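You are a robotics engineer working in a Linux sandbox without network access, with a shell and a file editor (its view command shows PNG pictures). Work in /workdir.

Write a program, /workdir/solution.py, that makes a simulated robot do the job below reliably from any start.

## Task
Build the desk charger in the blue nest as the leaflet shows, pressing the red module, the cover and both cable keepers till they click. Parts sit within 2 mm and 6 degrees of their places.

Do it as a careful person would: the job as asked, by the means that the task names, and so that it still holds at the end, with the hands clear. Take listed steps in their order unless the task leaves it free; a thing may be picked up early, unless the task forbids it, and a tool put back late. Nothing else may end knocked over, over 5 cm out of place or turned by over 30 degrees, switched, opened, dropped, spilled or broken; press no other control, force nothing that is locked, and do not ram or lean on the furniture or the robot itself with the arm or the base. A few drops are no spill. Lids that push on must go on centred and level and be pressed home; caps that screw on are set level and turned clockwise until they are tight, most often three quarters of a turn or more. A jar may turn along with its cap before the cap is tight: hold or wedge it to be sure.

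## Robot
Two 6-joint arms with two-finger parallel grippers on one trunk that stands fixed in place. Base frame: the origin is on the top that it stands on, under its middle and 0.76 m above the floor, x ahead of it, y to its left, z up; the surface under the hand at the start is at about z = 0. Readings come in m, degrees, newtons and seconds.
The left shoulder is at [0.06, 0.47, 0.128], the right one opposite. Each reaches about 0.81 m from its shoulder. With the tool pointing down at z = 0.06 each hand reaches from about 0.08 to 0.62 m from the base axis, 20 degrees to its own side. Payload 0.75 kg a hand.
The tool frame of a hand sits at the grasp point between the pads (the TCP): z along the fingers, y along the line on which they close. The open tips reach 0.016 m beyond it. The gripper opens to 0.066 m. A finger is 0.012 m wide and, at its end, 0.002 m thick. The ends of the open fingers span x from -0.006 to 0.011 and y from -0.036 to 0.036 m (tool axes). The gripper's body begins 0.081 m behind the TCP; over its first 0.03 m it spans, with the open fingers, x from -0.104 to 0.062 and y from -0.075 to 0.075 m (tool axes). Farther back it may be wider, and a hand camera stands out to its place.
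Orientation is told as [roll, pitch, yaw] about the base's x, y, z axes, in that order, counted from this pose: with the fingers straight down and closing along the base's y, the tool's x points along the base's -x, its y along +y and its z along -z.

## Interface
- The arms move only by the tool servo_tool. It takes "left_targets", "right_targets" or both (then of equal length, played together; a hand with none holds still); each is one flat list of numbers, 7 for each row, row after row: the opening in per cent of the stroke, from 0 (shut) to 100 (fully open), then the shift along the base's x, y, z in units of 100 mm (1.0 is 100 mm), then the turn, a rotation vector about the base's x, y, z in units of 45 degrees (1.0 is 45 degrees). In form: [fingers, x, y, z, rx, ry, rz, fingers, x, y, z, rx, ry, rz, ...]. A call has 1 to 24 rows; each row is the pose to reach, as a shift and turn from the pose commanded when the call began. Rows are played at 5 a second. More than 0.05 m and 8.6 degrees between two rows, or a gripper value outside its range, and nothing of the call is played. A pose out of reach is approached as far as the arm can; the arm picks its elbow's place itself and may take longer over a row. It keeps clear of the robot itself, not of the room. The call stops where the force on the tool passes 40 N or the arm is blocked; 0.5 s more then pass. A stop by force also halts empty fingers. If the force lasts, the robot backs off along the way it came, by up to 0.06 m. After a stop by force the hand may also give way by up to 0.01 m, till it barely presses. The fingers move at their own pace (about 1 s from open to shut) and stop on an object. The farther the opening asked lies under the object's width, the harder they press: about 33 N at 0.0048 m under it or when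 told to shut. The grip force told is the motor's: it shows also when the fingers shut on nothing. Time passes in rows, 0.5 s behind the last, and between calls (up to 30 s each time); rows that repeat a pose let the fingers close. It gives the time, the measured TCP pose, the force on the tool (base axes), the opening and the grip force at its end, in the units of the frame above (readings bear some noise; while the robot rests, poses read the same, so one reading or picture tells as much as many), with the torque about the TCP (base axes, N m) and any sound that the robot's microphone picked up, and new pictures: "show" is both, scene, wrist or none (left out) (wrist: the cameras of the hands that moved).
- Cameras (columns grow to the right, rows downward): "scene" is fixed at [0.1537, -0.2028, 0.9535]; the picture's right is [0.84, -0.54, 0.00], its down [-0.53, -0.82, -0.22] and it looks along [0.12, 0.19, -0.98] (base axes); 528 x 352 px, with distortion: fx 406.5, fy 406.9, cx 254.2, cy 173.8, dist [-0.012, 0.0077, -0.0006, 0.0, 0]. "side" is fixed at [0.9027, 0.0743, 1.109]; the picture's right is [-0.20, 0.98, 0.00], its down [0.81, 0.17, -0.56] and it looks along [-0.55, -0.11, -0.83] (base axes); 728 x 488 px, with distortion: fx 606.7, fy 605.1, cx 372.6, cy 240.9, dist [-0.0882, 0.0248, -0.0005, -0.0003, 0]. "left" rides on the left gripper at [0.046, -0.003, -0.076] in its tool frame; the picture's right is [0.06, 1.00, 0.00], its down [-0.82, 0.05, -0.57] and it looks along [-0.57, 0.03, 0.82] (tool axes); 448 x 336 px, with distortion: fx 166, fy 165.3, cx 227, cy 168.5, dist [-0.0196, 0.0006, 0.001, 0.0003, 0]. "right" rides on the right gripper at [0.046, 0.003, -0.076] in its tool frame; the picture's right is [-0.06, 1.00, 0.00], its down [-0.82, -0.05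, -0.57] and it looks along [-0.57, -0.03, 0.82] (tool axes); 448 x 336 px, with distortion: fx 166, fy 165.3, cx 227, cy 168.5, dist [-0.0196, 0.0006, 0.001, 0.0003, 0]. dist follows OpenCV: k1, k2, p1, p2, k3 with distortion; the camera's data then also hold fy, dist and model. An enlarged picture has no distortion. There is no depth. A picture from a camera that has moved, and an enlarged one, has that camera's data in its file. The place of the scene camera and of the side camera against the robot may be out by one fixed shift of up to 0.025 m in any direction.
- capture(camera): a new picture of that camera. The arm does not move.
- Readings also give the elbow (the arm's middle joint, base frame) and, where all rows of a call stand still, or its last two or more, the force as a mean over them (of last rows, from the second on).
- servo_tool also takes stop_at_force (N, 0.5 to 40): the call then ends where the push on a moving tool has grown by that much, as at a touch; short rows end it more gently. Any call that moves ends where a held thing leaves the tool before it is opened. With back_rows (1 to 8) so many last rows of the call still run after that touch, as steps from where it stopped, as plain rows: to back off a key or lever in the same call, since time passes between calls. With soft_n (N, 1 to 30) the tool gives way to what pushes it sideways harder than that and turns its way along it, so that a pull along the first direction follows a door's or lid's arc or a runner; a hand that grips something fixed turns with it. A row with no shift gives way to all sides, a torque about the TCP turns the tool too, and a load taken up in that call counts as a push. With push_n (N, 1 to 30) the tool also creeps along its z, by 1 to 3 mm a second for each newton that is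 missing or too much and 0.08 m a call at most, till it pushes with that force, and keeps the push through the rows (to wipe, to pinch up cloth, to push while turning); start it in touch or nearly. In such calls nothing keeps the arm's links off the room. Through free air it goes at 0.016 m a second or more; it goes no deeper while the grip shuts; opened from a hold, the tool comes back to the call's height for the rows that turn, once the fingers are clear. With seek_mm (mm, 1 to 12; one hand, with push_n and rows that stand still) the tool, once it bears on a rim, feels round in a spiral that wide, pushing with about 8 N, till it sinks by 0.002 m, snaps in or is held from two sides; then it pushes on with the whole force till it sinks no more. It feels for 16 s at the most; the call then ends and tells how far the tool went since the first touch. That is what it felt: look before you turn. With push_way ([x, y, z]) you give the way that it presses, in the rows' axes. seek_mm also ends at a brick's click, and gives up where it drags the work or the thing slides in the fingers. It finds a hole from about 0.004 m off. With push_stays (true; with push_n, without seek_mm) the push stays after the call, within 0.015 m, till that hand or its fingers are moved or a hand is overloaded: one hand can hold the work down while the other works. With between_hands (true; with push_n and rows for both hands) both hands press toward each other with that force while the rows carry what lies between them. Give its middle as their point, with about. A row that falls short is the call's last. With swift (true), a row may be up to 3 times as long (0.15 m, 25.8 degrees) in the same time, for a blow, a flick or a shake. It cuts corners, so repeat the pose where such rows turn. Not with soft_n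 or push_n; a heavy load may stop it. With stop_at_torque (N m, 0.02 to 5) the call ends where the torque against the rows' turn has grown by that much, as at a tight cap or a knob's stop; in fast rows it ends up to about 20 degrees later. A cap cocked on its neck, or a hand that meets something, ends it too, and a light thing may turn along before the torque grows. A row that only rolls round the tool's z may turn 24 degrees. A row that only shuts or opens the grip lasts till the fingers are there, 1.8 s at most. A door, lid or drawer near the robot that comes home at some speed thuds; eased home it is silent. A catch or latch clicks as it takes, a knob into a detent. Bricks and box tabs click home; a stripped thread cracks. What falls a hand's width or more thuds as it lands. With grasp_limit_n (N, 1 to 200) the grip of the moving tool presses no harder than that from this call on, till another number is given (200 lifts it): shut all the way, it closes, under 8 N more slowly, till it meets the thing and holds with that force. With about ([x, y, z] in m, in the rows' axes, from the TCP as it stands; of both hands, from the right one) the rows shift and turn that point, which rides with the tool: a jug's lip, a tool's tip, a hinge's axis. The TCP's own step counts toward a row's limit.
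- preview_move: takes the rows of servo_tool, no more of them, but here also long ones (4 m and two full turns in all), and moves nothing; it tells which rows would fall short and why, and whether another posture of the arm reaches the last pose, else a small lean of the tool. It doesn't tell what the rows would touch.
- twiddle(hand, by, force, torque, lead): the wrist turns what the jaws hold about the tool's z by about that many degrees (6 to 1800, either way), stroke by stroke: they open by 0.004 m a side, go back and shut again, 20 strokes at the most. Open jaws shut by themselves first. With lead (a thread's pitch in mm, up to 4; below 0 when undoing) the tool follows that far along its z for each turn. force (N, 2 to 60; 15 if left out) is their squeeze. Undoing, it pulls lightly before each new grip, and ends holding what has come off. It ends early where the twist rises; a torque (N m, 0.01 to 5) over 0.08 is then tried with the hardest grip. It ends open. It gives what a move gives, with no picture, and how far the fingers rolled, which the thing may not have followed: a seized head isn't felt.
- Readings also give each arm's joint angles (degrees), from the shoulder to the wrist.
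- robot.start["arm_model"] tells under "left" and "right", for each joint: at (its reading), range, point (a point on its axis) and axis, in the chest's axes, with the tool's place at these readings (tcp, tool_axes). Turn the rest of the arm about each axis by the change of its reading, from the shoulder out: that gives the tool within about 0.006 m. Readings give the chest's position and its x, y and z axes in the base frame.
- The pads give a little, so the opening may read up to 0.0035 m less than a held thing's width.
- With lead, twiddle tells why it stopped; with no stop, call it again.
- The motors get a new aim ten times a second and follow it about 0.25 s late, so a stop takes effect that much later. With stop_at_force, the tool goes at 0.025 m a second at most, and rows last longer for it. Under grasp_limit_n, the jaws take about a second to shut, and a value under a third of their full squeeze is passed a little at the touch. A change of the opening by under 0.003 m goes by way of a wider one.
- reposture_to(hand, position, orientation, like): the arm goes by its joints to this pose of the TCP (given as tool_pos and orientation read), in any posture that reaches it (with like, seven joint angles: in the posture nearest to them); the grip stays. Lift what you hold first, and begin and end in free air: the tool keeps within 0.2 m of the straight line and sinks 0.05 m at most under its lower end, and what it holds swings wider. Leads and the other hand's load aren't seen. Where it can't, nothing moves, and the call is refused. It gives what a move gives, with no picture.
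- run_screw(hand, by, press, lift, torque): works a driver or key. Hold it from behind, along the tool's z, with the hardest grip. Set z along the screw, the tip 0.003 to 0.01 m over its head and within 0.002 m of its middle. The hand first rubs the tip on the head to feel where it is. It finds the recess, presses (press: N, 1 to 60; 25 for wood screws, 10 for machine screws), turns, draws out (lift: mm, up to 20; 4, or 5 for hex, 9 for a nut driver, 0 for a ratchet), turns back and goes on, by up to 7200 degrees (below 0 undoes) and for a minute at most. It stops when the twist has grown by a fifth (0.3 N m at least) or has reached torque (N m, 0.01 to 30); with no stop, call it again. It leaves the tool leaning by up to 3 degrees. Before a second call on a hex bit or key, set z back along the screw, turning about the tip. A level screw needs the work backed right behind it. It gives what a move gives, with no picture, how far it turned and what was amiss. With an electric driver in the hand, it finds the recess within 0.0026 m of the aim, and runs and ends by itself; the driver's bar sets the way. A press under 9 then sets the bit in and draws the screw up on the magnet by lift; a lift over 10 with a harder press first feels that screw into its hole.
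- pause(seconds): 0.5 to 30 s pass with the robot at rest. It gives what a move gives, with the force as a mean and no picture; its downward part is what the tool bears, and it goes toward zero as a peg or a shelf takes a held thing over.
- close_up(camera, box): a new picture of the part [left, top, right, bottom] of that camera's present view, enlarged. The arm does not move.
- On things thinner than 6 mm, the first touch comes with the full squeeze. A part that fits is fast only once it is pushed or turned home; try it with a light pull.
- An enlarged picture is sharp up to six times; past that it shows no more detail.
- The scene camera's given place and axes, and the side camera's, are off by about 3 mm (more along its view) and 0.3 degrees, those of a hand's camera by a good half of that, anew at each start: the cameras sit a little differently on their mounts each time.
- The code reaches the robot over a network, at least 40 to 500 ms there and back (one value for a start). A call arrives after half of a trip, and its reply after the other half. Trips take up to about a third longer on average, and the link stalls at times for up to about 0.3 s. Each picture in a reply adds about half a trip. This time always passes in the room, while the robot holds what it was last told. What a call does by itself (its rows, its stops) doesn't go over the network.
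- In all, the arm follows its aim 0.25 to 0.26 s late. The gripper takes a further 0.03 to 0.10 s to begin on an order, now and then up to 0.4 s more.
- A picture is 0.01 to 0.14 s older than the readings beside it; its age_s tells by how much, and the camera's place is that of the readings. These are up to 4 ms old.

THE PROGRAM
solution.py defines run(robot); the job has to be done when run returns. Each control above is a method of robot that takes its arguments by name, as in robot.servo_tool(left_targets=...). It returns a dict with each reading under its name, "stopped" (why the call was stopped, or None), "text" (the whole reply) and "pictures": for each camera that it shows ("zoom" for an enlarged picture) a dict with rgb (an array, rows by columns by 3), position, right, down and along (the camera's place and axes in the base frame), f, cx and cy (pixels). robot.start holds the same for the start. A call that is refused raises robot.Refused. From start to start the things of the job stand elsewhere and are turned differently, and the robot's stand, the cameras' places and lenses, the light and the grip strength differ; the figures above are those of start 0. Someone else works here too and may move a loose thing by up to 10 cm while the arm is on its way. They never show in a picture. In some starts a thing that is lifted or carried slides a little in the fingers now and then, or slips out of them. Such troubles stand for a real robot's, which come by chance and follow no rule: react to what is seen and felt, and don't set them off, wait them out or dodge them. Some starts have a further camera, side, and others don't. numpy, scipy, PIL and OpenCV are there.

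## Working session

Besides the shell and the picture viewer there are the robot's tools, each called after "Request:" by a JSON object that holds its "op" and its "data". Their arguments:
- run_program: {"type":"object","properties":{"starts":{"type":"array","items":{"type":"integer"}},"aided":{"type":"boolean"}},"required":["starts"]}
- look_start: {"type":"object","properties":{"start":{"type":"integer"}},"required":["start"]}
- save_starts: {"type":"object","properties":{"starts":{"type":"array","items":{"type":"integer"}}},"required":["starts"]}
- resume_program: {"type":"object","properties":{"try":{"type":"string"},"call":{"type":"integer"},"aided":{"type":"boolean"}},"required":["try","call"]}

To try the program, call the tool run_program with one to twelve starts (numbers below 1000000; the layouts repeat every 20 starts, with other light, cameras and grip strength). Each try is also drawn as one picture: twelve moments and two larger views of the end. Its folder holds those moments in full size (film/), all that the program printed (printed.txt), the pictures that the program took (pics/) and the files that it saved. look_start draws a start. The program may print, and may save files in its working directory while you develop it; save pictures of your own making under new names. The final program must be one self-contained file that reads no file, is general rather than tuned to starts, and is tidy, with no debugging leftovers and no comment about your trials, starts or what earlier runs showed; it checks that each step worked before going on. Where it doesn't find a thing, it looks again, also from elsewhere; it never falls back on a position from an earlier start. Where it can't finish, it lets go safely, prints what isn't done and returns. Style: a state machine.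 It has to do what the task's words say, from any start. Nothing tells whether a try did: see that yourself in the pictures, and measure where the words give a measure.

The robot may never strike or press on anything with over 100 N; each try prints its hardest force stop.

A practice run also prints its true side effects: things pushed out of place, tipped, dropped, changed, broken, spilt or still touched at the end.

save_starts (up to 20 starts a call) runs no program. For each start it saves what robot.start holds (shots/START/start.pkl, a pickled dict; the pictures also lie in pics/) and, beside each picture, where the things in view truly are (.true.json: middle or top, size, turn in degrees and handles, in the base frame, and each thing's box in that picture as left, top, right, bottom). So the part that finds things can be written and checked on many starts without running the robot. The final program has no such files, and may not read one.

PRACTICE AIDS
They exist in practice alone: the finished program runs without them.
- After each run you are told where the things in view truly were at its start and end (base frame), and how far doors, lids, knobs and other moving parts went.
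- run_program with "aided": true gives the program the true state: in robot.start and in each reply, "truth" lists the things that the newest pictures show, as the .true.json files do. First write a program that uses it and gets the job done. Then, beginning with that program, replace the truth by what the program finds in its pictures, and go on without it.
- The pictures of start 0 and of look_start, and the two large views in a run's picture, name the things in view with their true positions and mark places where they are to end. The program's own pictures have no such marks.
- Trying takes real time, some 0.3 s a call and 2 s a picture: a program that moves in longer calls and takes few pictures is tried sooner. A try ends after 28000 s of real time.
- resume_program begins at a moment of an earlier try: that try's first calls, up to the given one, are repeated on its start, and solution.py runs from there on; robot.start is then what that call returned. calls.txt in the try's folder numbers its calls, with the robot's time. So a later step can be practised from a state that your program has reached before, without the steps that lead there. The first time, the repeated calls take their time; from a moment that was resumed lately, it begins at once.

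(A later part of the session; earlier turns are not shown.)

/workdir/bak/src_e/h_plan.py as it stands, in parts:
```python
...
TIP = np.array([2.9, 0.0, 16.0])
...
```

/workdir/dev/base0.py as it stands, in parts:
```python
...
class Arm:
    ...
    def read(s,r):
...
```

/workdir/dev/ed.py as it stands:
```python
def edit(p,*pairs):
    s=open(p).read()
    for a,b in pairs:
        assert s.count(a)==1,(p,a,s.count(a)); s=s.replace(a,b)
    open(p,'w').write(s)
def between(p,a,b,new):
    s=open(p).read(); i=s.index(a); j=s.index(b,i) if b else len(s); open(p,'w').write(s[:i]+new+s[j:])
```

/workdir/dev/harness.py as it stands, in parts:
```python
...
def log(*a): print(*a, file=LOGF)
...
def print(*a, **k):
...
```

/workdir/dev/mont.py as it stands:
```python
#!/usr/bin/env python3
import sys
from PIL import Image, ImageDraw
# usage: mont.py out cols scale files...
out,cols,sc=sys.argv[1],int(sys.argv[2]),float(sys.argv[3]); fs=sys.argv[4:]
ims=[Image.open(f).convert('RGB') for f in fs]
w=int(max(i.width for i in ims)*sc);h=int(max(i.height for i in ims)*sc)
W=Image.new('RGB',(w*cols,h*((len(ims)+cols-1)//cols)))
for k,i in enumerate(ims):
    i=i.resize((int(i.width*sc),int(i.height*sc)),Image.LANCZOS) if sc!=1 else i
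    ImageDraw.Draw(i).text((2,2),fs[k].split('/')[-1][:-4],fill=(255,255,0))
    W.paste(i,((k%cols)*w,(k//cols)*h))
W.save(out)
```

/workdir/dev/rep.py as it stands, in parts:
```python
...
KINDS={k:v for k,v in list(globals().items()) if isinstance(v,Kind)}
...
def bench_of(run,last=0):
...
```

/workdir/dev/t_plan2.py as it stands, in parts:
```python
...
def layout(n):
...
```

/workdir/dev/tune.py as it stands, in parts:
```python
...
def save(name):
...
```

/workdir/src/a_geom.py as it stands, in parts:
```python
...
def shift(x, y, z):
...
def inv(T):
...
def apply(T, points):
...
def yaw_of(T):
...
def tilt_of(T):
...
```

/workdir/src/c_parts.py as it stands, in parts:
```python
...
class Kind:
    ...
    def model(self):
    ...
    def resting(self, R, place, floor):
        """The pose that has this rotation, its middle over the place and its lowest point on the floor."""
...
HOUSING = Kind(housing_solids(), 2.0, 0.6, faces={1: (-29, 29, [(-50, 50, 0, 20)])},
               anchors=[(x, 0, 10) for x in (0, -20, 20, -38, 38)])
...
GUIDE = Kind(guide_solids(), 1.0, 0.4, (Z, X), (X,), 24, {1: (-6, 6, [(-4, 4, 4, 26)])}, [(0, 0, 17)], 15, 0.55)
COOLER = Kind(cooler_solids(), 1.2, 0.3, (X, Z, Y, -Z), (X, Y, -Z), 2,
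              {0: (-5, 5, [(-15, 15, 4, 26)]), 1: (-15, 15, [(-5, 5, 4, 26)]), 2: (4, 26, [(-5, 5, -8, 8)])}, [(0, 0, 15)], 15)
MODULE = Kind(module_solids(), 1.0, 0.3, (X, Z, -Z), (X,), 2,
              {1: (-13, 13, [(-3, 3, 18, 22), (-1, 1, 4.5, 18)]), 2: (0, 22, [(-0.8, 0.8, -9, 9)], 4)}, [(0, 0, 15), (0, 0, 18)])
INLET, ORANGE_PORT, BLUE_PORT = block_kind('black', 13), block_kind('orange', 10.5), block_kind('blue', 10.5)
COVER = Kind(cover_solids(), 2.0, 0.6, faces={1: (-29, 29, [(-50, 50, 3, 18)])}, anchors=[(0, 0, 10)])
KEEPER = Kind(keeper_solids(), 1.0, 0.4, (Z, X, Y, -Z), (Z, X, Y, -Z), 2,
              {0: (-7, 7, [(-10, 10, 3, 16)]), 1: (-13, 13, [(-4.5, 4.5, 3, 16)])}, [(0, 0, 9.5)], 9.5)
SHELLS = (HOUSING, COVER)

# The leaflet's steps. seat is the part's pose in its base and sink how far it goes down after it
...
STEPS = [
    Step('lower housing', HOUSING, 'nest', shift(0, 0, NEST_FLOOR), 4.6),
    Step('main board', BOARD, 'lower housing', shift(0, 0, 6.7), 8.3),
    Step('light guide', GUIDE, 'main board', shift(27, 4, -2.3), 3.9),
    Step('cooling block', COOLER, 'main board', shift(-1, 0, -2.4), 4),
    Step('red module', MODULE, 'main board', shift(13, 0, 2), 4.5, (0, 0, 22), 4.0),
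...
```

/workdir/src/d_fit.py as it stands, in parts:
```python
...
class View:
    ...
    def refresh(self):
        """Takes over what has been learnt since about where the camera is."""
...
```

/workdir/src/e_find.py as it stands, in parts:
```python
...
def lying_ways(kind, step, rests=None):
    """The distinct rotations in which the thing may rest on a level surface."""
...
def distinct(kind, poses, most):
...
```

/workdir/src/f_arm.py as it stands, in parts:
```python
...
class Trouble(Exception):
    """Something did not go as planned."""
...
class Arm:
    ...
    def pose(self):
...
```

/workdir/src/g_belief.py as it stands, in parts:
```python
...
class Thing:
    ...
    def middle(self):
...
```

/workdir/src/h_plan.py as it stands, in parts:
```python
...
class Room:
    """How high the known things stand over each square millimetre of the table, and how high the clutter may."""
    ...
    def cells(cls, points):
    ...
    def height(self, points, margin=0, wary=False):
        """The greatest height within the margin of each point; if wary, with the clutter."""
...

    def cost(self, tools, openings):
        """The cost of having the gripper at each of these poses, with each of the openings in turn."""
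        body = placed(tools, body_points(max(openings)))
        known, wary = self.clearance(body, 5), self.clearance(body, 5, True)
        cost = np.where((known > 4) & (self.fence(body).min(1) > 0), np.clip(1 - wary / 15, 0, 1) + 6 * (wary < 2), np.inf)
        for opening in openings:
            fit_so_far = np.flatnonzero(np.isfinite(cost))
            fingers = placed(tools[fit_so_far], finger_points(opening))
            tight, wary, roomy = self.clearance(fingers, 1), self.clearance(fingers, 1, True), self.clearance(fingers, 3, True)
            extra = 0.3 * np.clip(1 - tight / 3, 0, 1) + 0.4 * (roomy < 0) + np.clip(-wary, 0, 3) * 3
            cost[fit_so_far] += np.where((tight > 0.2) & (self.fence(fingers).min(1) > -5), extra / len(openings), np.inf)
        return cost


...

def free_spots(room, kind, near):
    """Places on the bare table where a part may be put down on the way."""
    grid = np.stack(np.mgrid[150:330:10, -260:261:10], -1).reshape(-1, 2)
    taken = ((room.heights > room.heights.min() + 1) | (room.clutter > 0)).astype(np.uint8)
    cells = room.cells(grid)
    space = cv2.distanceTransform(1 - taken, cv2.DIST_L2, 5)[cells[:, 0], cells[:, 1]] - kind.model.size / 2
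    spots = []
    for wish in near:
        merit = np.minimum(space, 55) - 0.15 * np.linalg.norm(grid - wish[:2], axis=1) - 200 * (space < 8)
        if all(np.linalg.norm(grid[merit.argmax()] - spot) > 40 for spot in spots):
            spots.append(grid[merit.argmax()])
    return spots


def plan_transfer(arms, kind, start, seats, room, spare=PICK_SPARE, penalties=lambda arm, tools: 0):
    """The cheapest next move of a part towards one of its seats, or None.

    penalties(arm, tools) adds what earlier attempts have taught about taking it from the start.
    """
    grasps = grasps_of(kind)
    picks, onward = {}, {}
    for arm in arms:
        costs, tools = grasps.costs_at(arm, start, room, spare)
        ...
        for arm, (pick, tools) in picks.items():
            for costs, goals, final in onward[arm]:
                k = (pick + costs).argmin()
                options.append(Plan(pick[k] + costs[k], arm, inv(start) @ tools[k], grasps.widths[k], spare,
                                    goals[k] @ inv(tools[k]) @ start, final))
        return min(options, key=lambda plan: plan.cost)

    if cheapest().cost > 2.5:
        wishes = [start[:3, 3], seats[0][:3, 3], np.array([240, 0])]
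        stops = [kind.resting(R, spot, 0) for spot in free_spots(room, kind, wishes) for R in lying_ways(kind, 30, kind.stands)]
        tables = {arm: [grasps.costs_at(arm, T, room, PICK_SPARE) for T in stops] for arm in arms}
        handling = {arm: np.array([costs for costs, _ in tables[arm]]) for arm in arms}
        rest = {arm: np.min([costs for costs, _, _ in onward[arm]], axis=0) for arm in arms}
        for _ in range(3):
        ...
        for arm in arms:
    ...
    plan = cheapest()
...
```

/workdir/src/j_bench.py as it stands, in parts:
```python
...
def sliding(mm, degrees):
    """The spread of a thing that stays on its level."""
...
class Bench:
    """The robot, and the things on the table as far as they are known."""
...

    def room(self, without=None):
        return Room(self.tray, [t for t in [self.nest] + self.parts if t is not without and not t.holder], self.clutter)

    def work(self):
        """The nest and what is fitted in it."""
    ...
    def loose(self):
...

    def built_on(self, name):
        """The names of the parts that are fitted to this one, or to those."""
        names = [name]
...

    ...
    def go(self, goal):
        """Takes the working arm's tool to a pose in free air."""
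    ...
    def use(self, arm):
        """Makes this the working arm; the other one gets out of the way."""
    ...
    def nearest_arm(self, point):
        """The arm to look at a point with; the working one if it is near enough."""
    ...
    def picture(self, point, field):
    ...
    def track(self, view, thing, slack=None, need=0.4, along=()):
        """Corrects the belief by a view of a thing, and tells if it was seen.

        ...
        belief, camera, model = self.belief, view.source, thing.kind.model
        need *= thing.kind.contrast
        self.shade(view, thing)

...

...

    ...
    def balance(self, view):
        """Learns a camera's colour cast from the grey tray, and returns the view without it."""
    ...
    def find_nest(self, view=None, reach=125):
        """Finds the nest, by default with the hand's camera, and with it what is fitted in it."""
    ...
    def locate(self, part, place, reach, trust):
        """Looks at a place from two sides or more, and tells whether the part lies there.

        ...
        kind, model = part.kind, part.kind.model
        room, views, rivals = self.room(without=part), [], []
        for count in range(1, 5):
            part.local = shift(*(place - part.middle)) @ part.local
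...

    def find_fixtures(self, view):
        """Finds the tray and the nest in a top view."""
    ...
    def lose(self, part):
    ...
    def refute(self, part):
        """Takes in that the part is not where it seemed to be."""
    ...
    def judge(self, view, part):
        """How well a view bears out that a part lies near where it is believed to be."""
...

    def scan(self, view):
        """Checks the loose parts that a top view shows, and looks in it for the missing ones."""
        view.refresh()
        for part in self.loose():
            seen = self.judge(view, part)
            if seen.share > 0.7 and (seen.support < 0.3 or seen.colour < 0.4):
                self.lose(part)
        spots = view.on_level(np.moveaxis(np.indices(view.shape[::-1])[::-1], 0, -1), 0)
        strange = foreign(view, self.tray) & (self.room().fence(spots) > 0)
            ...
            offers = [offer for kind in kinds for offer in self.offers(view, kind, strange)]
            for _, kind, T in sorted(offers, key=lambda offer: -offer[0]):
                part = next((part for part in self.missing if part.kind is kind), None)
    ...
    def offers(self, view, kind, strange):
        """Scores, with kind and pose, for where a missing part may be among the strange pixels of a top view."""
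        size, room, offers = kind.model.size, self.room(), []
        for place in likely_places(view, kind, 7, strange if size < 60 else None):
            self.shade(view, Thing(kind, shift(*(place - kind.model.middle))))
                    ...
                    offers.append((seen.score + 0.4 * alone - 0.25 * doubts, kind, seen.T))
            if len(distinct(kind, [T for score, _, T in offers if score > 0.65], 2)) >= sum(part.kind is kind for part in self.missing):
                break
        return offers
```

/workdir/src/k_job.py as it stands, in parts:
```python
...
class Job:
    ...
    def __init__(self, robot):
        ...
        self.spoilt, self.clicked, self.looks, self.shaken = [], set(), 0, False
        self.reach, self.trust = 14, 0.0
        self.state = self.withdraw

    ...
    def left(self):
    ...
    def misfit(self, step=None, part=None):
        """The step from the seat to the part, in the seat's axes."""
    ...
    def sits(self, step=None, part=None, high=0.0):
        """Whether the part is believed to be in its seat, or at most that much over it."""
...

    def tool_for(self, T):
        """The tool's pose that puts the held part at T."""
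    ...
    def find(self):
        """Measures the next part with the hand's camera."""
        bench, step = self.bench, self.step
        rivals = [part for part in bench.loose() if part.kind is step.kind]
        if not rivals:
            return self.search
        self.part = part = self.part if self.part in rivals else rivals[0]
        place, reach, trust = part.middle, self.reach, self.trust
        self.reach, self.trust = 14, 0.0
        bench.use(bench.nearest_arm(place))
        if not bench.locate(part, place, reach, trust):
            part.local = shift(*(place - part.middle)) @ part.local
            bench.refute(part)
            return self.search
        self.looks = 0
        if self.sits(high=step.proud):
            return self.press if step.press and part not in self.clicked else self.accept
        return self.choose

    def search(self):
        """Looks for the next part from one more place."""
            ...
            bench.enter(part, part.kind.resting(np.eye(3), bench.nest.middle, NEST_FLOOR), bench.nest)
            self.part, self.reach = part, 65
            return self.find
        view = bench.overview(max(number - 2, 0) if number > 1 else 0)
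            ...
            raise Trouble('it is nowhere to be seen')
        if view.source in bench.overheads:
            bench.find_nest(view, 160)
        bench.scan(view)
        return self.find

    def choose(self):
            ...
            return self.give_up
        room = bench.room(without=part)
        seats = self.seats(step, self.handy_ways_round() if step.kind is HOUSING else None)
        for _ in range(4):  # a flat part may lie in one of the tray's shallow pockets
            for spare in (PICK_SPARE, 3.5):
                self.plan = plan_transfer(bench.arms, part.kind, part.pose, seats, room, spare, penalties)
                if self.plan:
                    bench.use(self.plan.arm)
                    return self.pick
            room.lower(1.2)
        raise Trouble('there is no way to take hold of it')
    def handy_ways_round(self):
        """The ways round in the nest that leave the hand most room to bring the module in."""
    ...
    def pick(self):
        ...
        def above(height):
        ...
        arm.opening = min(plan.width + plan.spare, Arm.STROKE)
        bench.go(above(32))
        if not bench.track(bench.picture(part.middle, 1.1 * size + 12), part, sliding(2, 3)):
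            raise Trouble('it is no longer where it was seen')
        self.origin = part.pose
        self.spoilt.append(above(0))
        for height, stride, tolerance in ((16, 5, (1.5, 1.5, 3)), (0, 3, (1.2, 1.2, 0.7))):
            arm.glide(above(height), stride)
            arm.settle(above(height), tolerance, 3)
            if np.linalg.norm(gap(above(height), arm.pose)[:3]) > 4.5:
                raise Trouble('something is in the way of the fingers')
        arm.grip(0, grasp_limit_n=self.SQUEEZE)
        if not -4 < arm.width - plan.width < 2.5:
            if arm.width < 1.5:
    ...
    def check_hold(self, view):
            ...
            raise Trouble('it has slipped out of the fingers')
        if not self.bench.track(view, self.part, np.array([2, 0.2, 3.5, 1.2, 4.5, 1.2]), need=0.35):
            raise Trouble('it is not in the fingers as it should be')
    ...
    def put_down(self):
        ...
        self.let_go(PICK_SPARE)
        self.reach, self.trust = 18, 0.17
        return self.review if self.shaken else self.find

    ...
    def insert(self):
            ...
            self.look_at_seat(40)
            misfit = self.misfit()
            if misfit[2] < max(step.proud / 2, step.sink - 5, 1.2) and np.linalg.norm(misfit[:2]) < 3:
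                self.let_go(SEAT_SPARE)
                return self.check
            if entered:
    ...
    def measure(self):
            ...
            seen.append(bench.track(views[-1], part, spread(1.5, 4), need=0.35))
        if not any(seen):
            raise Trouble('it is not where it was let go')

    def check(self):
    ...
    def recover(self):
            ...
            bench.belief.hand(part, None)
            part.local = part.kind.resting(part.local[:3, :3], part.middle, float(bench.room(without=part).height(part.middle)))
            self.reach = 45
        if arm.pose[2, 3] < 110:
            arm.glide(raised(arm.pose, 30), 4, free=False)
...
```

```bash
cd /workdir; python3 - <<'E'
import glob,re,collections
import numpy as np
S=collections.defaultdict(list)
for f in sorted(glob.glob('runs/02[2-9]_*/log.txt')):
    st=None
    for l in open(f):
        w=l.split()
        if l.startswith('STATE'): st=w[-3]; k=0
        elif w[:1]==['track'] and st=='pick':
            sup=[float(x) for x in re.search(r'sup \[(.*?)\]',l).group(1).split()]
            S[w[2],k].append(max(sup)); k+=1
for k,v in sorted(S.items()): print(k,len(v),np.percentile(v,[0,2,5,10,25,50]).round(2))
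E
cat > /tmp/e1.py <<'E'
exec(open('/workdir/dev/ed.py').read())
J='/workdir/src/j_bench.py'; K='/workdir/src/k_job.py'; H='/workdir/src/h_plan.py'
edit(J,
('''    def room(self, without=None):
        return Room(self.tray, [t for t in [self.nest] + self.parts if t is not without and not t.holder], self.clutter)
''','''    def room(self, *without):
        return Room(self.tray, [t for t in [self.nest] + self.parts if t not in without and not t.holder], self.clutter)
'''),
('''    def built_on(self, name):''','''    def over_nest(self, part):
        return (np.abs(apply(inv(self.nest.pose), part.middle)[:2]) < (68, 40)).all()

    def built_on(self, name):'''),
('need *= thing.kind.contrast\n','need *= thing.kind.contrast if thing.holder else 1\n'),
('''        room, views, rivals = self.room(without=part), [], []
''','''        unsure = [other for other in self.parts if self.over_nest(other) and (other.kind is GUIDE or other in self.loose())]
        room, views, rivals = self.room(part, *unsure), [], []
'''),
('''        for part in self.loose():
            seen = self.judge(view, part)
            if seen.share > 0.7 and (seen.support < 0.3 or seen.colour < 0.4):
''','''        for part in self.loose():
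            seen = self.judge(view, part)
            if seen.share > 0.7 and (seen.support < 0.3 or seen.colour < 0.4) and not self.over_nest(part):
'''),
)
edit(H,
('''def free_spots(room, kind, near):
    """Places on the bare table where a part may be put down on the way."""''','''def free_spots(room, kind, near):
    """Places on the bare table where a part may be put down, if possible near the given ones."""'''),
('''def plan_transfer(''','''def table_stops(room, kind, near):
    """Poses in which a part may be put down on the bare table."""
    return [kind.resting(R, spot, 0) for spot in free_spots(room, kind, [*near, np.array([240, 0])])
            for R in lying_ways(kind, 30, kind.stands)]


def plan_transfer('''),
('''        wishes = [start[:3, 3], seats[0][:3, 3], np.array([240, 0])]
        stops = [kind.resting(R, spot, 0) for spot in free_spots(room, kind, wishes) for R in lying_ways(kind, 30, kind.stands)]
''','''        stops = table_stops(room, kind, [start[:3, 3], seats[0][:3, 3]])
'''),
)
edit(K,
('''        self.reach, self.trust = 14, 0.0
        self.state = self.withdraw''','''        self.hints = {}  # for a part: how far from its believed place it may lie, and the trust in its believed turn
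        self.state = self.withdraw'''),
('''    def tool_for(self, T):''','''    def strays(self):
        """The parts of later steps that have come to lie on the work."""
        return [part for part in self.bench.loose() if part.kind is not self.step.kind and self.bench.over_nest(part)
                and not any(self.sits(step, part, step.proud) for step in self.left if step.kind is part.kind)]

    def tool_for(self, T):'''),
('''        """Measures the next part with the hand's camera."""
        bench, step = self.bench, self.step
        rivals = [part for part in bench.loose() if part.kind is step.kind]
''','''        """Measures the next part with the hand's camera, or first one that is in its way."""
        bench, step = self.bench, self.step
        rivals = self.strays() or [part for part in bench.loose() if part.kind is step.kind]
'''),
('''        place, reach, trust = part.middle, self.reach, self.trust
        self.reach, self.trust = 14, 0.0
        bench.use(bench.nearest_arm(place))
        if not bench.locate(part, place, reach, trust):
''','''        place = part.middle
        bench.use(bench.nearest_arm(place))
        if not bench.locate(part, place, *self.hints.pop(part, (14, 0.0))):
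'''),
('''            bench.refute(part)
            return self.search
        self.looks = 0
''','''            bench.refute(part)
            return self.search if part.kind is step.kind else self.find
        if part.kind is not step.kind:
            return self.choose if part in self.strays() else self.find
        self.looks = 0
'''),
('self.part, self.reach = part, 65\n','self.part, self.hints[part] = part, (65, 0.0)\n'),
('''        room = bench.room(without=part)
        seats = self.seats(step, self.handy_ways_round() if step.kind is HOUSING else None)
''','''        room, astray = bench.room(part), part.kind is not step.kind
        if astray:
            seats = table_stops(room, part.kind, [part.middle])
        else:
            seats = self.seats(step, self.handy_ways_round() if step.kind is HOUSING else None)
'''),
('''                if self.plan:
                    bench.use(self.plan.arm)
''','''                if self.plan:
                    self.plan = self.plan._replace(final=self.plan.final and not astray)
                    bench.use(self.plan.arm)
'''),
('''        bench.go(above(32))
        if not bench.track(bench.picture(part.middle, 1.1 * size + 12), part, sliding(2, 3)):
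            raise Trouble('it is no longer where it was seen')
        self.origin = part.pose
        self.spoilt.append(above(0))
''','''        self.spoilt.append(above(0))
        bench.go(above(32))
        if not bench.track(bench.picture(part.middle, 1.1 * size + 12), part, sliding(2, 3), 0.4 * part.kind.contrast):
            raise Trouble('it is no longer where it was seen')
        self.origin = part.pose
        if bench.over_nest(part):
            self.origin = part.kind.resting(part.pose[:3, :3], free_spots(bench.room(), part.kind, [part.middle])[0], 0)
'''),
('np.array([2, 0.2, 3.5, 1.2, 4.5, 1.2])','np.array([2, 0.2, 3.5, 1.2, 3, 1.2])'),
('        self.reach, self.trust = 18, 0.17\n','        self.hints[part] = 18, 0.17\n'),
('''            misfit = self.misfit()
            if misfit[2] < max(''','''            misfit = self.misfit()
            if misfit[2] < -2.5:
                raise Trouble('it has shifted in the fingers')
            if misfit[2] < max('''),
('float(bench.room(without=part).height(part.middle)))\n            self.reach = 45\n','float(bench.room(part).height(part.middle)))\n            self.hints[part] = 45, 0.0\n'),
('''        if not any(seen):
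            raise''','''        if not any(seen):
            self.hints[part] = 45, 0.0
            raise'''),
)
E
python3 /tmp/e1.py; grep -n "without=\|self.reach\|self.trust" src/*.py
```

```text
('BLUE_PORT', 0) 103 [0.54 0.63 0.66 0.68 0.73 0.77]
('BLUE_PORT', 1) 103 [0.59 0.6  0.62 0.63 0.67 0.7 ]
('BOARD', 0) 50 [0.56 0.59 0.6  0.61 0.64 0.66]
('BOARD', 1) 46 [0.56 0.57 0.58 0.61 0.63 0.64]
('COOLER', 0) 92 [0.   0.42 0.69 0.71 0.77 0.8 ]
('COOLER', 1) 88 [0.56 0.61 0.64 0.69 0.73 0.76]
('COVER', 0) 88 [0.38 0.53 0.57 0.76 0.84 0.86]
('COVER', 1) 76 [0.69 0.7  0.73 0.77 0.79 0.82]
('GUIDE', 0) 61 [0.47 0.54 0.56 0.61 0.64 0.72]
('GUIDE', 1) 60 [0.23 0.28 0.38 0.41 0.47 0.52]
('HOUSING', 0) 71 [0.08 0.66 0.68 0.69 0.71 0.74]
('HOUSING', 1) 69 [0.56 0.57 0.58 0.6  0.65 0.69]
('INLET', 0) 58 [0.52 0.53 0.56 0.62 0.66 0.72]
('INLET', 1) 58 [0.53 0.61 0.62 0.64 0.68 0.76]
('KEEPER', 0) 120 [0.32 0.5  0.56 0.63 0.72 0.78]
('KEEPER', 1) 99 [0.6  0.64 0.66 0.67 0.72 0.76]
('MODULE', 0) 90 [0.   0.02 0.02 0.03 0.6  0.7 ]
('MODULE', 1) 78 [0.48 0.51 0.53 0.54 0.58 0.63]
('ORANGE_PORT', 0) 76 [0.   0.68 0.72 0.74 0.77 0.8 ]
('ORANGE_PORT', 1) 75 [0.57 0.6  0.62 0.63 0.66 0.69]
```

```bash
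cd /workdir; export OMP_NUM_THREADS=1 OPENBLAS_NUM_THREADS=1; timeout 500 python dev/t_plan2.py MODULE 14; grep -n "plan \|>>" runs/029_start254/log.txt | head -30 | cut -c1-200; ls runs/029_start254/v/*p.jpg
```

```text
14 nest 175,-53 yaw 74 MOD 19.7l30/30z14>5.4l45/45z16
14 nest 175,-53 yaw -105 MOD 20.0l30/30z14>6.2l45/45z21
45:   plan 0.23 left w 58 final lean 0/0 tip [-0.  -0.   8.5] goal [168.89 -49.16  15.97]
96:   plan 1.75 right w 21.700000000000003 stage lean 5/30 tip [-21.   -3.    5.8] goal [ 240. -230.    0.]
126:   plan 0.00 right w 21.700000000000003 final lean 0/0 tip [-21.  -0.   5.] goal [169.33 -50.11  22.93]
188:   plan 0.95 right w 12 final lean 17/15 tip [ 0.82  0.82 12.65] goal [176.36 -21.9   20.2 ]
247:   plan 2.92 left w 30 final lean 22/30 tip [ 0.75  0.   16.3 ] goal [172.07 -50.32  20.02]
304:   plan 22.35 left w 26 final lean 46/45 tip [ 2.12 -0.   17.12] goal [177.29 -36.3   24.56]
308:>> red module: it is no longer where it was seen
337:   plan 22.62 left w 26 final lean 47/45 tip [ 2.12  0.   17.12] goal [177.56 -36.49  24.68]
341:>> red module: it is no longer where it was seen
370:   plan 21.81 left w 26 final lean 43/45 tip [ 1.06 -0.   16.06] goal [177.68 -36.51  24.72]
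374:>> red module: it is no longer where it was seen
403:   plan 21.83 left w 26 final lean 44/45 tip [ 1.06 -0.   16.06] goal [177.69 -36.48  24.75]
407:>> red module: it is no longer where it was seen
436:   plan 21.87 left w 26 final lean 44/45 tip [ 1.06 -0.   16.06] goal [177.7  -36.63  24.78]
440:>> red module: it is no longer where it was seen
469:   plan 21.82 left w 26 final lean 43/45 tip [ 1.06  0.   16.06] goal [177.76 -36.61  24.81]
473:>> red module: it is no longer where it was seen
502:   plan 21.88 left w 26 final lean 44/45 tip [ 1.06  0.   16.06] goal [177.67 -36.74  24.83]
506:>> red module: it is no longer where it was seen
535:   plan 21.83 left w 26 final lean 43/45 tip [ 1.06  0.   16.06] goal [177.7  -36.73  24.86]
539:>> red module: it is no longer where it was seen
568:   plan 21.88 left w 26 final lean 45/45 tip [ 1.06 -0.   16.06] goal [177.69 -36.75  24.88]
572:>> red module: it is no longer where it was seen
601:   plan 21.82 left w 26 final lean 43/45 tip [ 1.06  0.   16.06] goal [177.68 -36.76  24.91]
605:>> red module: it is no longer where it was seen
634:   plan 22.09 left w 26 final lean 45/45 tip [ 1.06 -0.   16.06] goal [177.7  -36.86  24.92]
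638:>> red module: it is no longer where it was seen
642:>> Not fitted: red module, mains inlet, orange port block, blue port block, top cover, first cable keeper, second cable keeper
643:>> END done 4 calls 522 t=1132 real=1836 cpu=197
runs/029_start254/v/0018p.jpg
runs/029_start254/v/0245p.jpg
runs/029_start254/v/0274p.jpg
runs/029_start254/v/0303p.jpg
runs/029_start254/v/0332p.jpg
runs/029_start254/v/0361p.jpg
runs/029_start254/v/0390p.jpg
runs/029_start254/v/0419p.jpg
runs/029_start254/v/0448p.jpg
runs/029_start254/v/0477p.jpg
runs/029_start254/v/0506p.jpg
```

```bash
cd /workdir; export OMP_NUM_THREADS=1 OPENBLAS_NUM_THREADS=1; sed -n 290,306p runs/029_start254/log.txt | cut -c1-160; cat > /tmp/v.py <<'E'
exec(open('/workdir/dev/t_plan2.py').read().split("if __name__")[0])
th,cl=layout(14)
m=next(t for t in th if t.kind is MODULE); print(m.middle,yaw_of(m.pose),tilt_of(m.pose), m.pose[:3,:3])
room=Room(th[0],th[1:],cl)
c=room.cells(m.middle); w=110
h=room.heights[c[0]-w:c[0]+w,c[1]-w:c[1]+w]; k=room.clutter[c[0]-w:c[0]+w,c[1]-w:c[1]+w]
im=np.dstack([k*5,h*6,h*0]).clip(0,255).astype(np.uint8)
im=cv2.resize(im,None,fx=2,fy=2,interpolation=cv2.INTER_NEAREST)
p=np.array(Image.open('/workdir/runs/029_start254/v/0245p.jpg'))
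x,y=((m.middle[:2]-(70,-420))*1.5).astype(int); p=np.pad(p,((200,200),(200,200),(0,0)))
q=cv2.resize(p[x+200-165:x+200+165,y+200-165:y+200+165],(440,440))
Image.fromarray(np.hstack([im,q])).save('/tmp/a.png')
E
python /tmp/v.py
```

```text
   track 0218 BOARD OK sup [0.61 0.61] inn [-0.2   1.1   0.23  0.08  0.2  -0.09] z 2.0
   track 0218 HOUSING OK sup [0.56] inn [ 0.44  0.05  0.47  0.03 -0.55 -0.18] z 2.2
   track 0218 NEST NO sup [0.79] inn [-0.71 -1.04 -1.59 -0.36 -0.49 -0.  ] z 6.6
   track 0218 COOLER OK sup [0.76 0.81] inn [-0.43 -0.05 -0.84 -0.04  0.14  0.03] z 1.0
   misfit [ 0.19 -0.14  0.11  0.09  0.31  0.31]
STATE 218 cooling block accept t=476 real=851
STATE 218 red module find t=476 real=851
     mv 219 l free to [360.69 232.31  87.8 ] miss [-0.13 -2.09 -0.6 ] F [ 0.5 -1.4 -0.5] w 66.0
     mv 221 l free to [330.52 225.83  89.33] miss [ 1.29 -0.99  0.93] F [ 4.4 -3.1  2. ] w 66.0
     mv 223 l free to [343.17 196.82  83.65] miss [-0.29  0.75 -1.7 ] F [ 1.1  0.9 -2.8] w 66.0
     mv 226 l free to [369.79 214.    86.46] miss [ 0.06 -1.24 -0.84] F [ 5.1 -4.1 -0.1] w 66.0
   adopt 0227 MODULE [348.4  218.29   2.76] yaw 77.8 tilt 90.7 sup [0.67 0.62] z [ 2.14 -0.52]
   misfit [-292.28   93.22  -32.29   12.98  -89.92   13.16]
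STATE 227 red module choose t=504 real=892
   plan 22.35 left w 26 final lean 46/45 tip [ 2.12 -0.   17.12] goal [177.29 -36.3   24.56]
STATE 227 red module pick t=504 real=893
     mv 229 l free to [350.   231.29  57.04] miss [ 1.58 -2.58  7.  ] F [-3.2 -3.6  1.8] w 34.8
[349.   214.     3.04] -40.52243319968742 89.33532068099545 [[ 0.01  1.   -0.01]
 [-0.01  0.01  1.  ]
 [ 1.   -0.01  0.01]]
```

View /tmp/a.png

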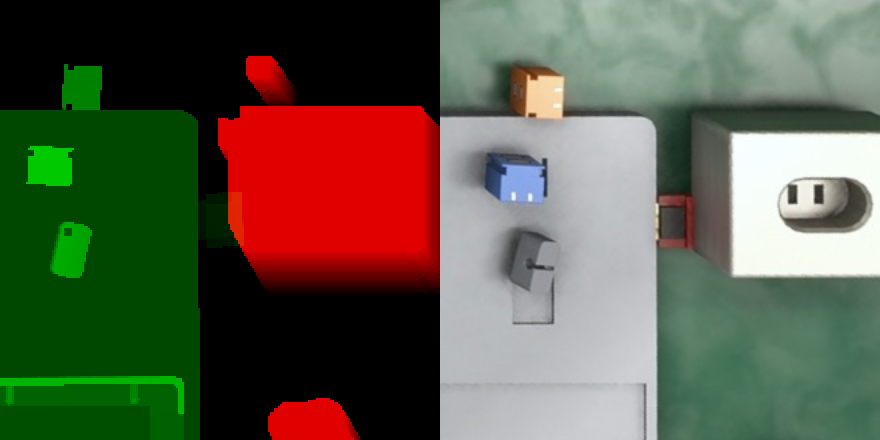

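```bash
cd /workdir; export OMP_NUM_THREADS=1 OPENBLAS_NUM_THREADS=1; cat > /tmp/e2.py <<'E'
exec(open('/workdir/dev/ed.py').read())
H='/workdir/src/h_plan.py'
edit(H,
('''    def cost(self, tools, openings):''','''    def intrusion(self, world):
        """For each row of points, the share that is where clutter may be."""
        return (world[..., 2] < self.height(world, 1, True)).mean(-1)

    def cost(self, tools, openings):'''),
('''np.clip(1 - wary / 15, 0, 1) + 6 * (wary < 2), np.inf)
''','''np.clip(1 - wary / 15, 0, 1) + 6 * (wary < 2), np.inf)
        cost += 200 * self.intrusion(body)
'''),
('np.clip(-wary, 0, 3) * 3\n','np.clip(-wary, 0, 3) * 2 + 60 * self.intrusion(fingers)\n'),
)
E
python3 /tmp/e2.py; cat > /tmp/v.py <<'E'
exec(open('/workdir/dev/t_plan2.py').read().split("if __name__")[0])
th,cl=layout(14)
m=next(t for t in th if t.kind is MODULE)
base={'nest':th[1].pose}; left=th[2:]
for st in STEPS[:5]:
    part=next(t for t in left if t.kind is st.kind); left.remove(part); seat=base[st.base]@st.seat
    if part is m: break
    part.local=base[st.name]=seat
for dy in (0,4):
    room=Room(th[0],[t for t in th[1:] if t is not m],cl)
    T=shift(0,dy,0)@m.pose
    p=plan_transfer(A,MODULE,T,[seat],room); tool=T@p.grip
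    print(p.cost,p.final,p.width,tool[:3,2],apply(tool,TIP))
E
python /tmp/v.py
```

```text
25.769369862552093 False 26 [-0.02  0.51 -0.86] [348.96 218.     3.09]
40.58754226423342 False 26 [-0.02  0.27 -0.96] [348.98 219.11   2.28]
```

```bash
cd /workdir; export OMP_NUM_THREADS=1 OPENBLAS_NUM_THREADS=1; sed -i 's/np.clip(-wary, 0, 3) \* 2 + 60/np.clip(-wary, 0, 3) * 3 + 60/' src/h_plan.py; grep -n "enter\|lose\|>>\|adopt.*INLET\|STATE.*search" runs/029_start224/log.txt | cut -c1-110 | head -70; ls runs/029_start224/v/*p.jpg
```

```text
17:   enter HOUSING [470.  97.  22.] yaw -90 tilt 0
18:   enter BOARD [ 484. -157.   23.] yaw -178 tilt 1
19:   enter COVER [470. -31.  19.] yaw -90 tilt 1
20:   enter COOLER [402. -48.  17.] yaw -135 tilt 90
21:   enter KEEPER [ 247. -144.    7.] yaw 69 tilt 13
22:   enter MODULE [238.  97.   2.] yaw -159 tilt 93
23:   enter ORANGE_PORT [ 329. -214.    9.] yaw -95 tilt 90
24:   enter GUIDE [290. 144.  16.] yaw 11 tilt 3
25:   enter BLUE_PORT [ 390. -167.   22.] yaw -24 tilt 180
26:   enter INLET [424. 209.  10.] yaw 64 tilt 174
27:   enter KEEPER [353. 152.  14.] yaw -156 tilt 66
362:   lose INLET [416. 201.  10.]
363:STATE 253 mains inlet search t=477 real=834
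367:   enter INLET [290. 330.   9.] yaw 96 tilt 93
371:   lose INLET [290. 330.   9.]
372:STATE 272 mains inlet search t=507 real=892
376:   enter INLET [419. 204.   8.] yaw -140 tilt 94
380:   lose INLET [419. 204.   8.]
381:STATE 292 mains inlet search t=537 real=943
382:   enter INLET [186. -35.  26.] yaw 0 tilt 0
386:   lose INLET [186. -35.  26.]
387:STATE 297 mains inlet search t=553 real=970
390:>> mains inlet: the nest is not where it was
395:   enter INLET [ 284. -397.   12.] yaw -34 tilt 92
417:   lose INLET [ 284. -397.   12.]
418:STATE 329 mains inlet search t=600 real=1045
420:   enter INLET [ 371. -204.   22.] yaw 16 tilt 83
424:   lose INLET [ 371. -204.   22.]
425:STATE 335 mains inlet search t=616 real=1073
427:   enter INLET [468. 104.  23.] yaw -93 tilt 180
432:   lose INLET [468. 104.  23.]
433:STATE 344 mains inlet search t=642 real=1114
435:   enter INLET [524.  27.  18.] yaw 82 tilt 108
439:   lose INLET [524.  27.  18.]
440:STATE 351 mains inlet search t=660 real=1142
443:   enter INLET [ 231. -255.   13.] yaw -141 tilt 90
447:   lose INLET [ 231. -255.   13.]
448:STATE 359 mains inlet search t=683 real=1178
450:   enter INLET [ 471. -156.   21.] yaw -59 tilt 90
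454:   lose INLET [ 471. -156.   21.]
455:STATE 365 mains inlet search t=700 real=1208
458:   enter INLET [458. 199.   9.] yaw 126 tilt 90
462:   lose INLET [458. 199.   9.]
463:STATE 373 mains inlet search t=724 real=1247
466:   enter INLET [ 161. -119.    9.] yaw 47 tilt 90
470:   lose INLET [ 161. -119.    9.]
471:STATE 381 mains inlet search t=749 real=1288
473:   enter INLET [ 333. -151.   21.] yaw 7 tilt 91
477:   lose INLET [ 333. -151.   21.]
478:STATE 387 mains inlet search t=762 real=1311
481:   enter INLET [339.  27.  21.] yaw -61 tilt 90
485:   lose INLET [339.  27.  21.]
486:STATE 395 mains inlet search t=785 real=1346
487:>> mains inlet: it is nowhere to be seen
494:   enter INLET [284. 325.  12.] yaw -140 tilt 94
515:   lose INLET [284. 326.  12.]
516:STATE 418 mains inlet search t=820 real=1414
520:   enter INLET [ 284. -396.   12.] yaw -35 tilt 92
524:   lose INLET [ 284. -396.   12.]
525:STATE 437 mains inlet search t=850 real=1472
529:   enter INLET [416. 200.  10.] yaw 64 tilt 173
533:   lose INLET [416. 200.  10.]
534:STATE 457 mains inlet search t=879 real=1524
535:   enter INLET [186. -35.  26.] yaw 0 tilt 0
539:   lose INLET [186. -35.  26.]
540:STATE 461 mains inlet search t=892 real=1546
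543:>> mains inlet: the nest is not where it was
548:   lose KEEPER [345. 144.  14.]
549:   enter KEEPER [417. 201.   8.] yaw 66 tilt 1
550:   enter INLET [351. 145.  22.] yaw 115 tilt 1
runs/029_start224/v/0018p.jpg
runs/029_start224/v/0267p.jpg
runs/029_start224/v/0286p.jpg
runs/029_start224/v/0305p.jpg
runs/029_start224/v/0317p.jpg
runs/029_start224/v/0410p.jpg
runs/029_start224/v/0432p.jpg
runs/029_start224/v/0451p.jpg
runs/029_start224/v/0469p.jpg
runs/029_start224/v/0481p.jpg
```

```bash
cd /workdir; python dev/mont.py /tmp/a.png 2 0.55 runs/029_start224/v/0018p.jpg runs/029_start224/v/0305p.jpg; sed -n 387,394p runs/029_start224/log.txt | cut -c1-150
```

```text
STATE 297 mains inlet search t=553 real=970
     mv 299 l free to [-117.34  364.69  200.29] miss [ 1.92  0.48 -0.94] F [ 3.2  3.1 -3.1] w 66.0
   track top TRAY OK sup [0.64] inn [-10.95  22.85  -4.22   0.01  -0.16   0.33] z 2.1
>> mains inlet: the nest is not where it was
STATE 305 mains inlet recover t=564 real=988
STATE 305 mains inlet review t=564 real=988
   track top TRAY OK sup [0.74] inn [-0.33  0.07  1.53  0.24  0.13  0.06] z 1.5
   nest [186.38 -35.01  10.47] moved [-0.03 -0.13  0.    0.   -0.    0.02]
```

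View /tmp/a.png

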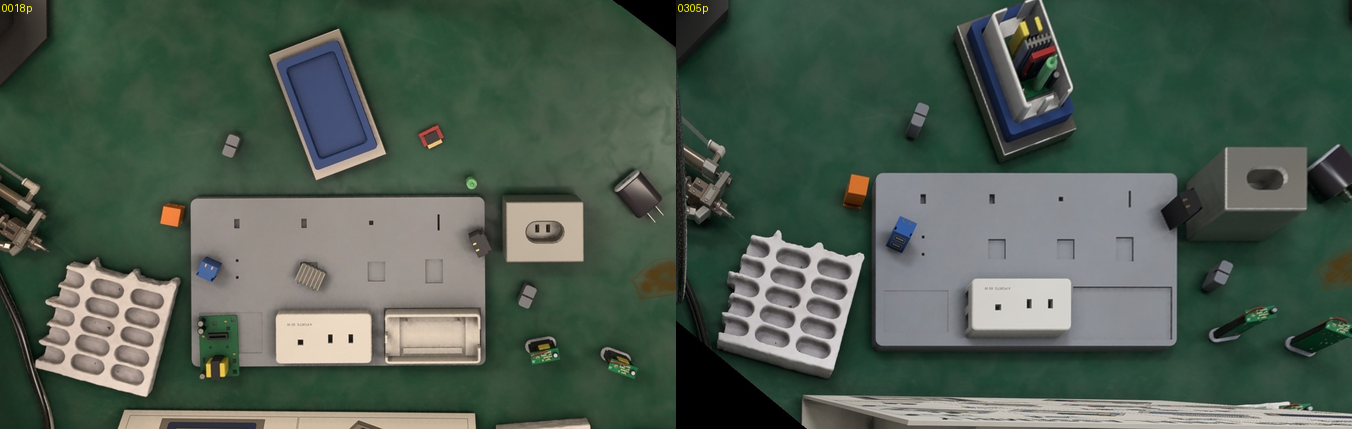

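```bash
cd /workdir; export OMP_NUM_THREADS=1 OPENBLAS_NUM_THREADS=1; cat > /tmp/e3.py <<'E'
exec(open('/workdir/dev/ed.py').read())
J='/workdir/src/j_bench.py'; K='/workdir/src/k_job.py'; C='/workdir/src/c_parts.py'
edit(C,('SHELLS = (HOUSING, COVER)\n','SHELLS, LOOK_ALIKE = (HOUSING, COVER), (COOLER, INLET, KEEPER)\n'))
edit(J,
('''    def scan(self, view):
        """Checks the loose parts that a top view shows, and looks in it for the missing ones."""
        view.refresh()
        for part in self.loose():
            seen = self.judge(view, part)
            if seen.share > 0.7 and (seen.support < 0.3 or seen.colour < 0.4) and not self.over_nest(part):
                self.lose(part)
''','''    def scan(self, view, wanted=None):
        """Checks the loose parts that a top view shows, and looks in it for the missing ones.

        wanted: a kind that is favoured, and for which others of its looks may have been mistaken.
        """
        view.refresh()
        for part in self.loose():
            seen = self.judge(view, part)
            doubtful = seen.support < 0.3 or seen.colour < 0.4 or (part.kind in LOOK_ALIKE and wanted in LOOK_ALIKE)
            if doubtful and seen.share > 0.7 and not self.over_nest(part):
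                self.lose(part)
'''),
('sorted(offers, key=lambda offer: -offer[0]):','sorted(offers, key=lambda offer: -offer[0] - 0.2 * (offer[1] is wanted)):'),
)
edit(K,('''        if view.source in bench.overheads:
            bench.find_nest(view, 160)
        bench.scan(view)
        return self.find
''','''        if view.source is bench.overheads[0]:
            bench.find_nest(view, 160)
        bench.scan(view, self.step.kind)
        return self.find
'''))
E
python3 /tmp/e3.py; cat > /tmp/v.py <<'E'
exec(open('/workdir/dev/rep.py').read())
NM={id(v):k for k,v in KINDS.items()}
b,v=bench_of('029_start224',18)
b.find_fixtures(v); v=b.balance(v)
old=Bench.offers
def offers(s,view,kind,strange):
    r=old(s,view,kind,strange)
    if kind in LOOK_ALIKE: print('  ',NM[id(kind)],[(round(a,2),apply(T,kind.model.middle)[:2].round().tolist()) for a,_,T in sorted(r,key=lambda o:-o[0])[:5]])
    return r
Bench.offers=offers
b.scan(v)
def show(): print([(NM[id(p.kind)],p.middle.round().tolist()) for p in b.parts if p.kind in LOOK_ALIKE])
show()
p=next(p for p in b.parts if p.kind is INLET); b.refute(p); b.scan(v,INLET); show()
E
python /tmp/v.py
```

```text
   COOLER [(np.float64(0.99), [400.0, -41.0]), (np.float64(0.97), [397.0, -39.0])]
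   INLET [(np.float64(0.33), [422.0, 217.0]), (np.float64(0.31), [419.0, 217.0]), (np.float64(0.29), [244.0, -140.0]), (np.float64(0.28), [244.0, -140.0]), (np.float64(0.26), [398.0, -35.0])]
   KEEPER [(np.float64(0.93), [245.0, -137.0]), (np.float64(0.69), [245.0, -137.0])]
   KEEPER [(np.float64(0.27), [351.0, 160.0]), (np.float64(0.09), [498.0, 325.0]), (np.float64(0.06), [498.0, 322.0]), (np.float64(0.04), [541.0, -370.0])]
[('COOLER', [400.0, -41.0, 17.0]), ('KEEPER', [245.0, -137.0, 7.0]), ('INLET', [422.0, 217.0, 10.0]), ('KEEPER', [351.0, 160.0, 14.0])]
   INLET [(np.float64(0.63), [357.0, 161.0]), (np.float64(0.48), [357.0, 161.0]), (np.float64(0.29), [244.0, -140.0]), (np.float64(0.28), [244.0, -140.0]), (np.float64(0.26), [398.0, -35.0])]
   COOLER [(np.float64(0.99), [400.0, -41.0]), (np.float64(0.97), [397.0, -39.0])]
   KEEPER [(np.float64(0.93), [245.0, -137.0]), (np.float64(0.69), [245.0, -137.0])]
   KEEPER [(np.float64(0.9), [423.0, 218.0]), (np.float64(0.73), [424.0, 218.0])]
[('COOLER', [400.0, -41.0, 17.0]), ('KEEPER', [245.0, -137.0, 7.0]), ('INLET', [357.0, 161.0, 22.0]), ('KEEPER', [423.0, 218.0, 8.0])]
```

```bash
cd /workdir; export OMP_NUM_THREADS=1 OPENBLAS_NUM_THREADS=1; cat > /tmp/e4.py <<'E'
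exec(open('/workdir/dev/ed.py').read())
J='/workdir/src/j_bench.py'
edit(J,
('size, room, offers = kind.model.size, self.room(), []\n','size, room, offers, sure = kind.model.size, self.room(), [], []\n'),
('''            if len(distinct(kind, [T for score, _, T in offers if score > 0.65], 2)) >= sum(part.kind is kind for part in self.missing):
                break
''','''                    if offers[-1][0] > 0.65 and all(np.linalg.norm(seen.T[:3, 3] - spot) > size for spot in sure):
                        sure.append(seen.T[:3, 3])
            if len(sure) >= sum(part.kind is kind for part in self.missing):
                break
'''))
E
python3 /tmp/e4.py; python /tmp/v.py; grep -n "STATE\|plan \|>>" runs/029_start211/log.txt | grep -B3 -A3 ">>" | cut -c1-170 | head -40
```

```text
   COOLER [(np.float64(0.99), [400.0, -41.0]), (np.float64(0.97), [397.0, -39.0])]
   INLET [(np.float64(0.33), [422.0, 217.0]), (np.float64(0.31), [419.0, 217.0]), (np.float64(0.29), [244.0, -140.0]), (np.float64(0.28), [244.0, -140.0]), (np.float64(0.26), [398.0, -35.0])]
   KEEPER [(np.float64(0.93), [245.0, -137.0]), (np.float64(0.9), [423.0, 218.0]), (np.float64(0.73), [424.0, 218.0]), (np.float64(0.69), [245.0, -137.0])]
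   INLET [(np.float64(0.63), [357.0, 161.0]), (np.float64(0.48), [357.0, 161.0]), (np.float64(0.13), [295.0, 346.0]), (np.float64(0.09), [294.0, 346.0]), (np.float64(-0.02), [297.0, -383.0])]
[('COOLER', [400.0, -41.0, 17.0]), ('KEEPER', [245.0, -137.0, 7.0]), ('KEEPER', [423.0, 218.0, 8.0]), ('INLET', [357.0, 161.0, 22.0])]
   INLET [(np.float64(0.38), [357.0, 161.0]), (np.float64(0.33), [422.0, 217.0]), (np.float64(0.31), [419.0, 217.0]), (np.float64(0.29), [244.0, -140.0]), (np.float64(0.28), [244.0, -140.0])]
   COOLER [(np.float64(0.99), [400.0, -41.0]), (np.float64(0.97), [397.0, -39.0])]
   KEEPER [(np.float64(0.93), [245.0, -137.0]), (np.float64(0.9), [423.0, 218.0]), (np.float64(0.73), [424.0, 218.0]), (np.float64(0.69), [245.0, -137.0])]
[('COOLER', [400.0, -41.0, 17.0]), ('KEEPER', [245.0, -137.0, 7.0]), ('KEEPER', [423.0, 218.0, 8.0]), ('INLET', [357.0, 161.0, 22.0])]
101:STATE 89 main board choose t=166 real=338
102:   plan 0.50 right w 21.8 final lean 14/15 tip [-22.55  -0.     5.2 ] goal [188.73  63.89  22.95]
103:STATE 89 main board pick t=166 real=338
111:>> main board: something is in the way of the fingers
112:STATE 96 main board recover t=180 real=364
114:STATE 97 main board review t=182 real=368
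120:STATE 112 main board inspect t=197 real=397
--
900:STATE 577 second cable keeper accept t=1060 real=2011
901:STATE 577 second cable keeper inspect t=1060 real=2011
912:STATE 579 second cable keeper finish t=1062 real=2016
914:>> The charger is built.
915:>> END done 11 calls 581 t=1069 real=2023 cpu=143
```

```bash
cd /workdir; sed -n 96,111p runs/029_start211/log.txt | cut -c1-150; grep -n "plan " runs/029_start211/log.txt | sed -n 2,4p | cut -c1-170; for r in runs/02[6-9]_*; do python3 - $r <<'E'
import sys,re
L=open(sys.argv[1]+'/log.txt').read().split('\n'); out=[]
for i,l in enumerate(L):
    if l.startswith('STATE') and 'main board choose' in l and 'plan' in L[i+1]:
        nxt=next((m for m in L[i+3:] if m.startswith('STATE') or m.startswith('>>')),'')
        out.append(re.sub(r'\s+',' ',L[i+1].split('goal')[0])[6:].replace('00000000000003','')+(' FAIL '+nxt[15:30] if nxt.startswith('>>') else ''))
if any('FAIL' in o for o in out): print(sys.argv[1][5:],out)
E
done
```

```text
     mv 83 r free to [368.01  43.76 186.34] miss [ 4.4  -1.15 -0.32] F [-3.9 -7.5 -3.7] w 65.9
     mv 85 r free to [451.38 -73.5  103.28] miss [ 4.38 -0.25  1.22] F [6.1 4.5 0.4] w 65.9
     mv 88 r free to [428.58 -54.28 102.06] miss [0.37 1.44 1.38] F [6.9 7.8 1.3] w 65.9
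   adopt 0089 BOARD [446.26 -52.35  21.47] yaw -90.3 tilt 0.8 sup [0.59 0.65] z [20.34 21.51]
   misfit [268.28 -88.66 -11.41  -0.93  -0.68 -84.26]
STATE 89 main board choose t=166 real=338
   plan 0.50 right w 21.8 final lean 14/15 tip [-22.55  -0.     5.2 ] goal [188.73  63.89  22.95]
STATE 89 main board pick t=166 real=338
     mv 90 r free to [444.96 -37.9   64.44] miss [-1.55 -1.28  1.89] F [-7.6 -8.9 -2.1] w 31.1
   track 0091 BOARD OK sup [0.64 0.64] inn [-1.46  1.94 -0.46 -0.44  0.95  0.38] z 3.8
     mv 92 r free to [445.89 -35.13  45.67] miss [-1.13 -0.32 -0.48] F [-4.  -2.4 -0.5] w 31.1
     mv 93 r free to [447.44 -33.    35.73] miss [0.6  1.81 5.58] F [-6.3 -6.3  0.7] w 31.1
     mv 94 r free to [446.67 -33.65  35.69] miss [-0.17  1.16  5.54] F [-12.9 -11.4  -0.5] w 31.1
     mv 95 r free to [447.37 -33.13  35.56] miss [0.53 1.68 5.41] F [1.1 1.2 3. ] w 31.1
     mv 96 r free to [447.46 -33.13  35.55] miss [0.62 1.69 5.4 ] F [9.1 7.7 4.3] w 31.1
>> main board: something is in the way of the fingers
102:   plan 0.50 right w 21.8 final lean 14/15 tip [-22.55  -0.     5.2 ] goal [188.73  63.89  22.95]
133:   plan 0.55 right w 21.8 final lean 14/15 tip [-22.16   0.     6.65] goal [189.96  67.07  22.92]
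196:   plan 4.54 right w 12 final lean 46/45 tip [-1.06  0.   15.94] goal [219.49  68.9   20.62]
028_start229 ['0.48 right w 21.8 final lean 15/15 tip [-22.55 -0. 5.2 ]  FAIL something is in', '0.50 right w 21.7 final lean 15/15 tip [-21. 1.55 5.2 ] ']
029_start211 ['0.50 right w 21.8 final lean 14/15 tip [-22.55 -0. 5.2 ]  FAIL something is in', '0.55 right w 21.8 final lean 14/15 tip [-22.16 0. 6.65] ']
029_start229 ['0.48 right w 21.8 final lean 15/15 tip [-22.55 0. 5.2 ]  FAIL something is in', '0.50 right w 21.7 final lean 15/15 tip [-21. 1.55 5.2 ] ']
029_start245 ['0.00 right w 21.7 final lean 1/0 tip [-21. 0. 5.]  FAIL it has slipped ', '0.00 right w 21.7 final lean 0/0 tip [-21. 0. 5.] ']
```

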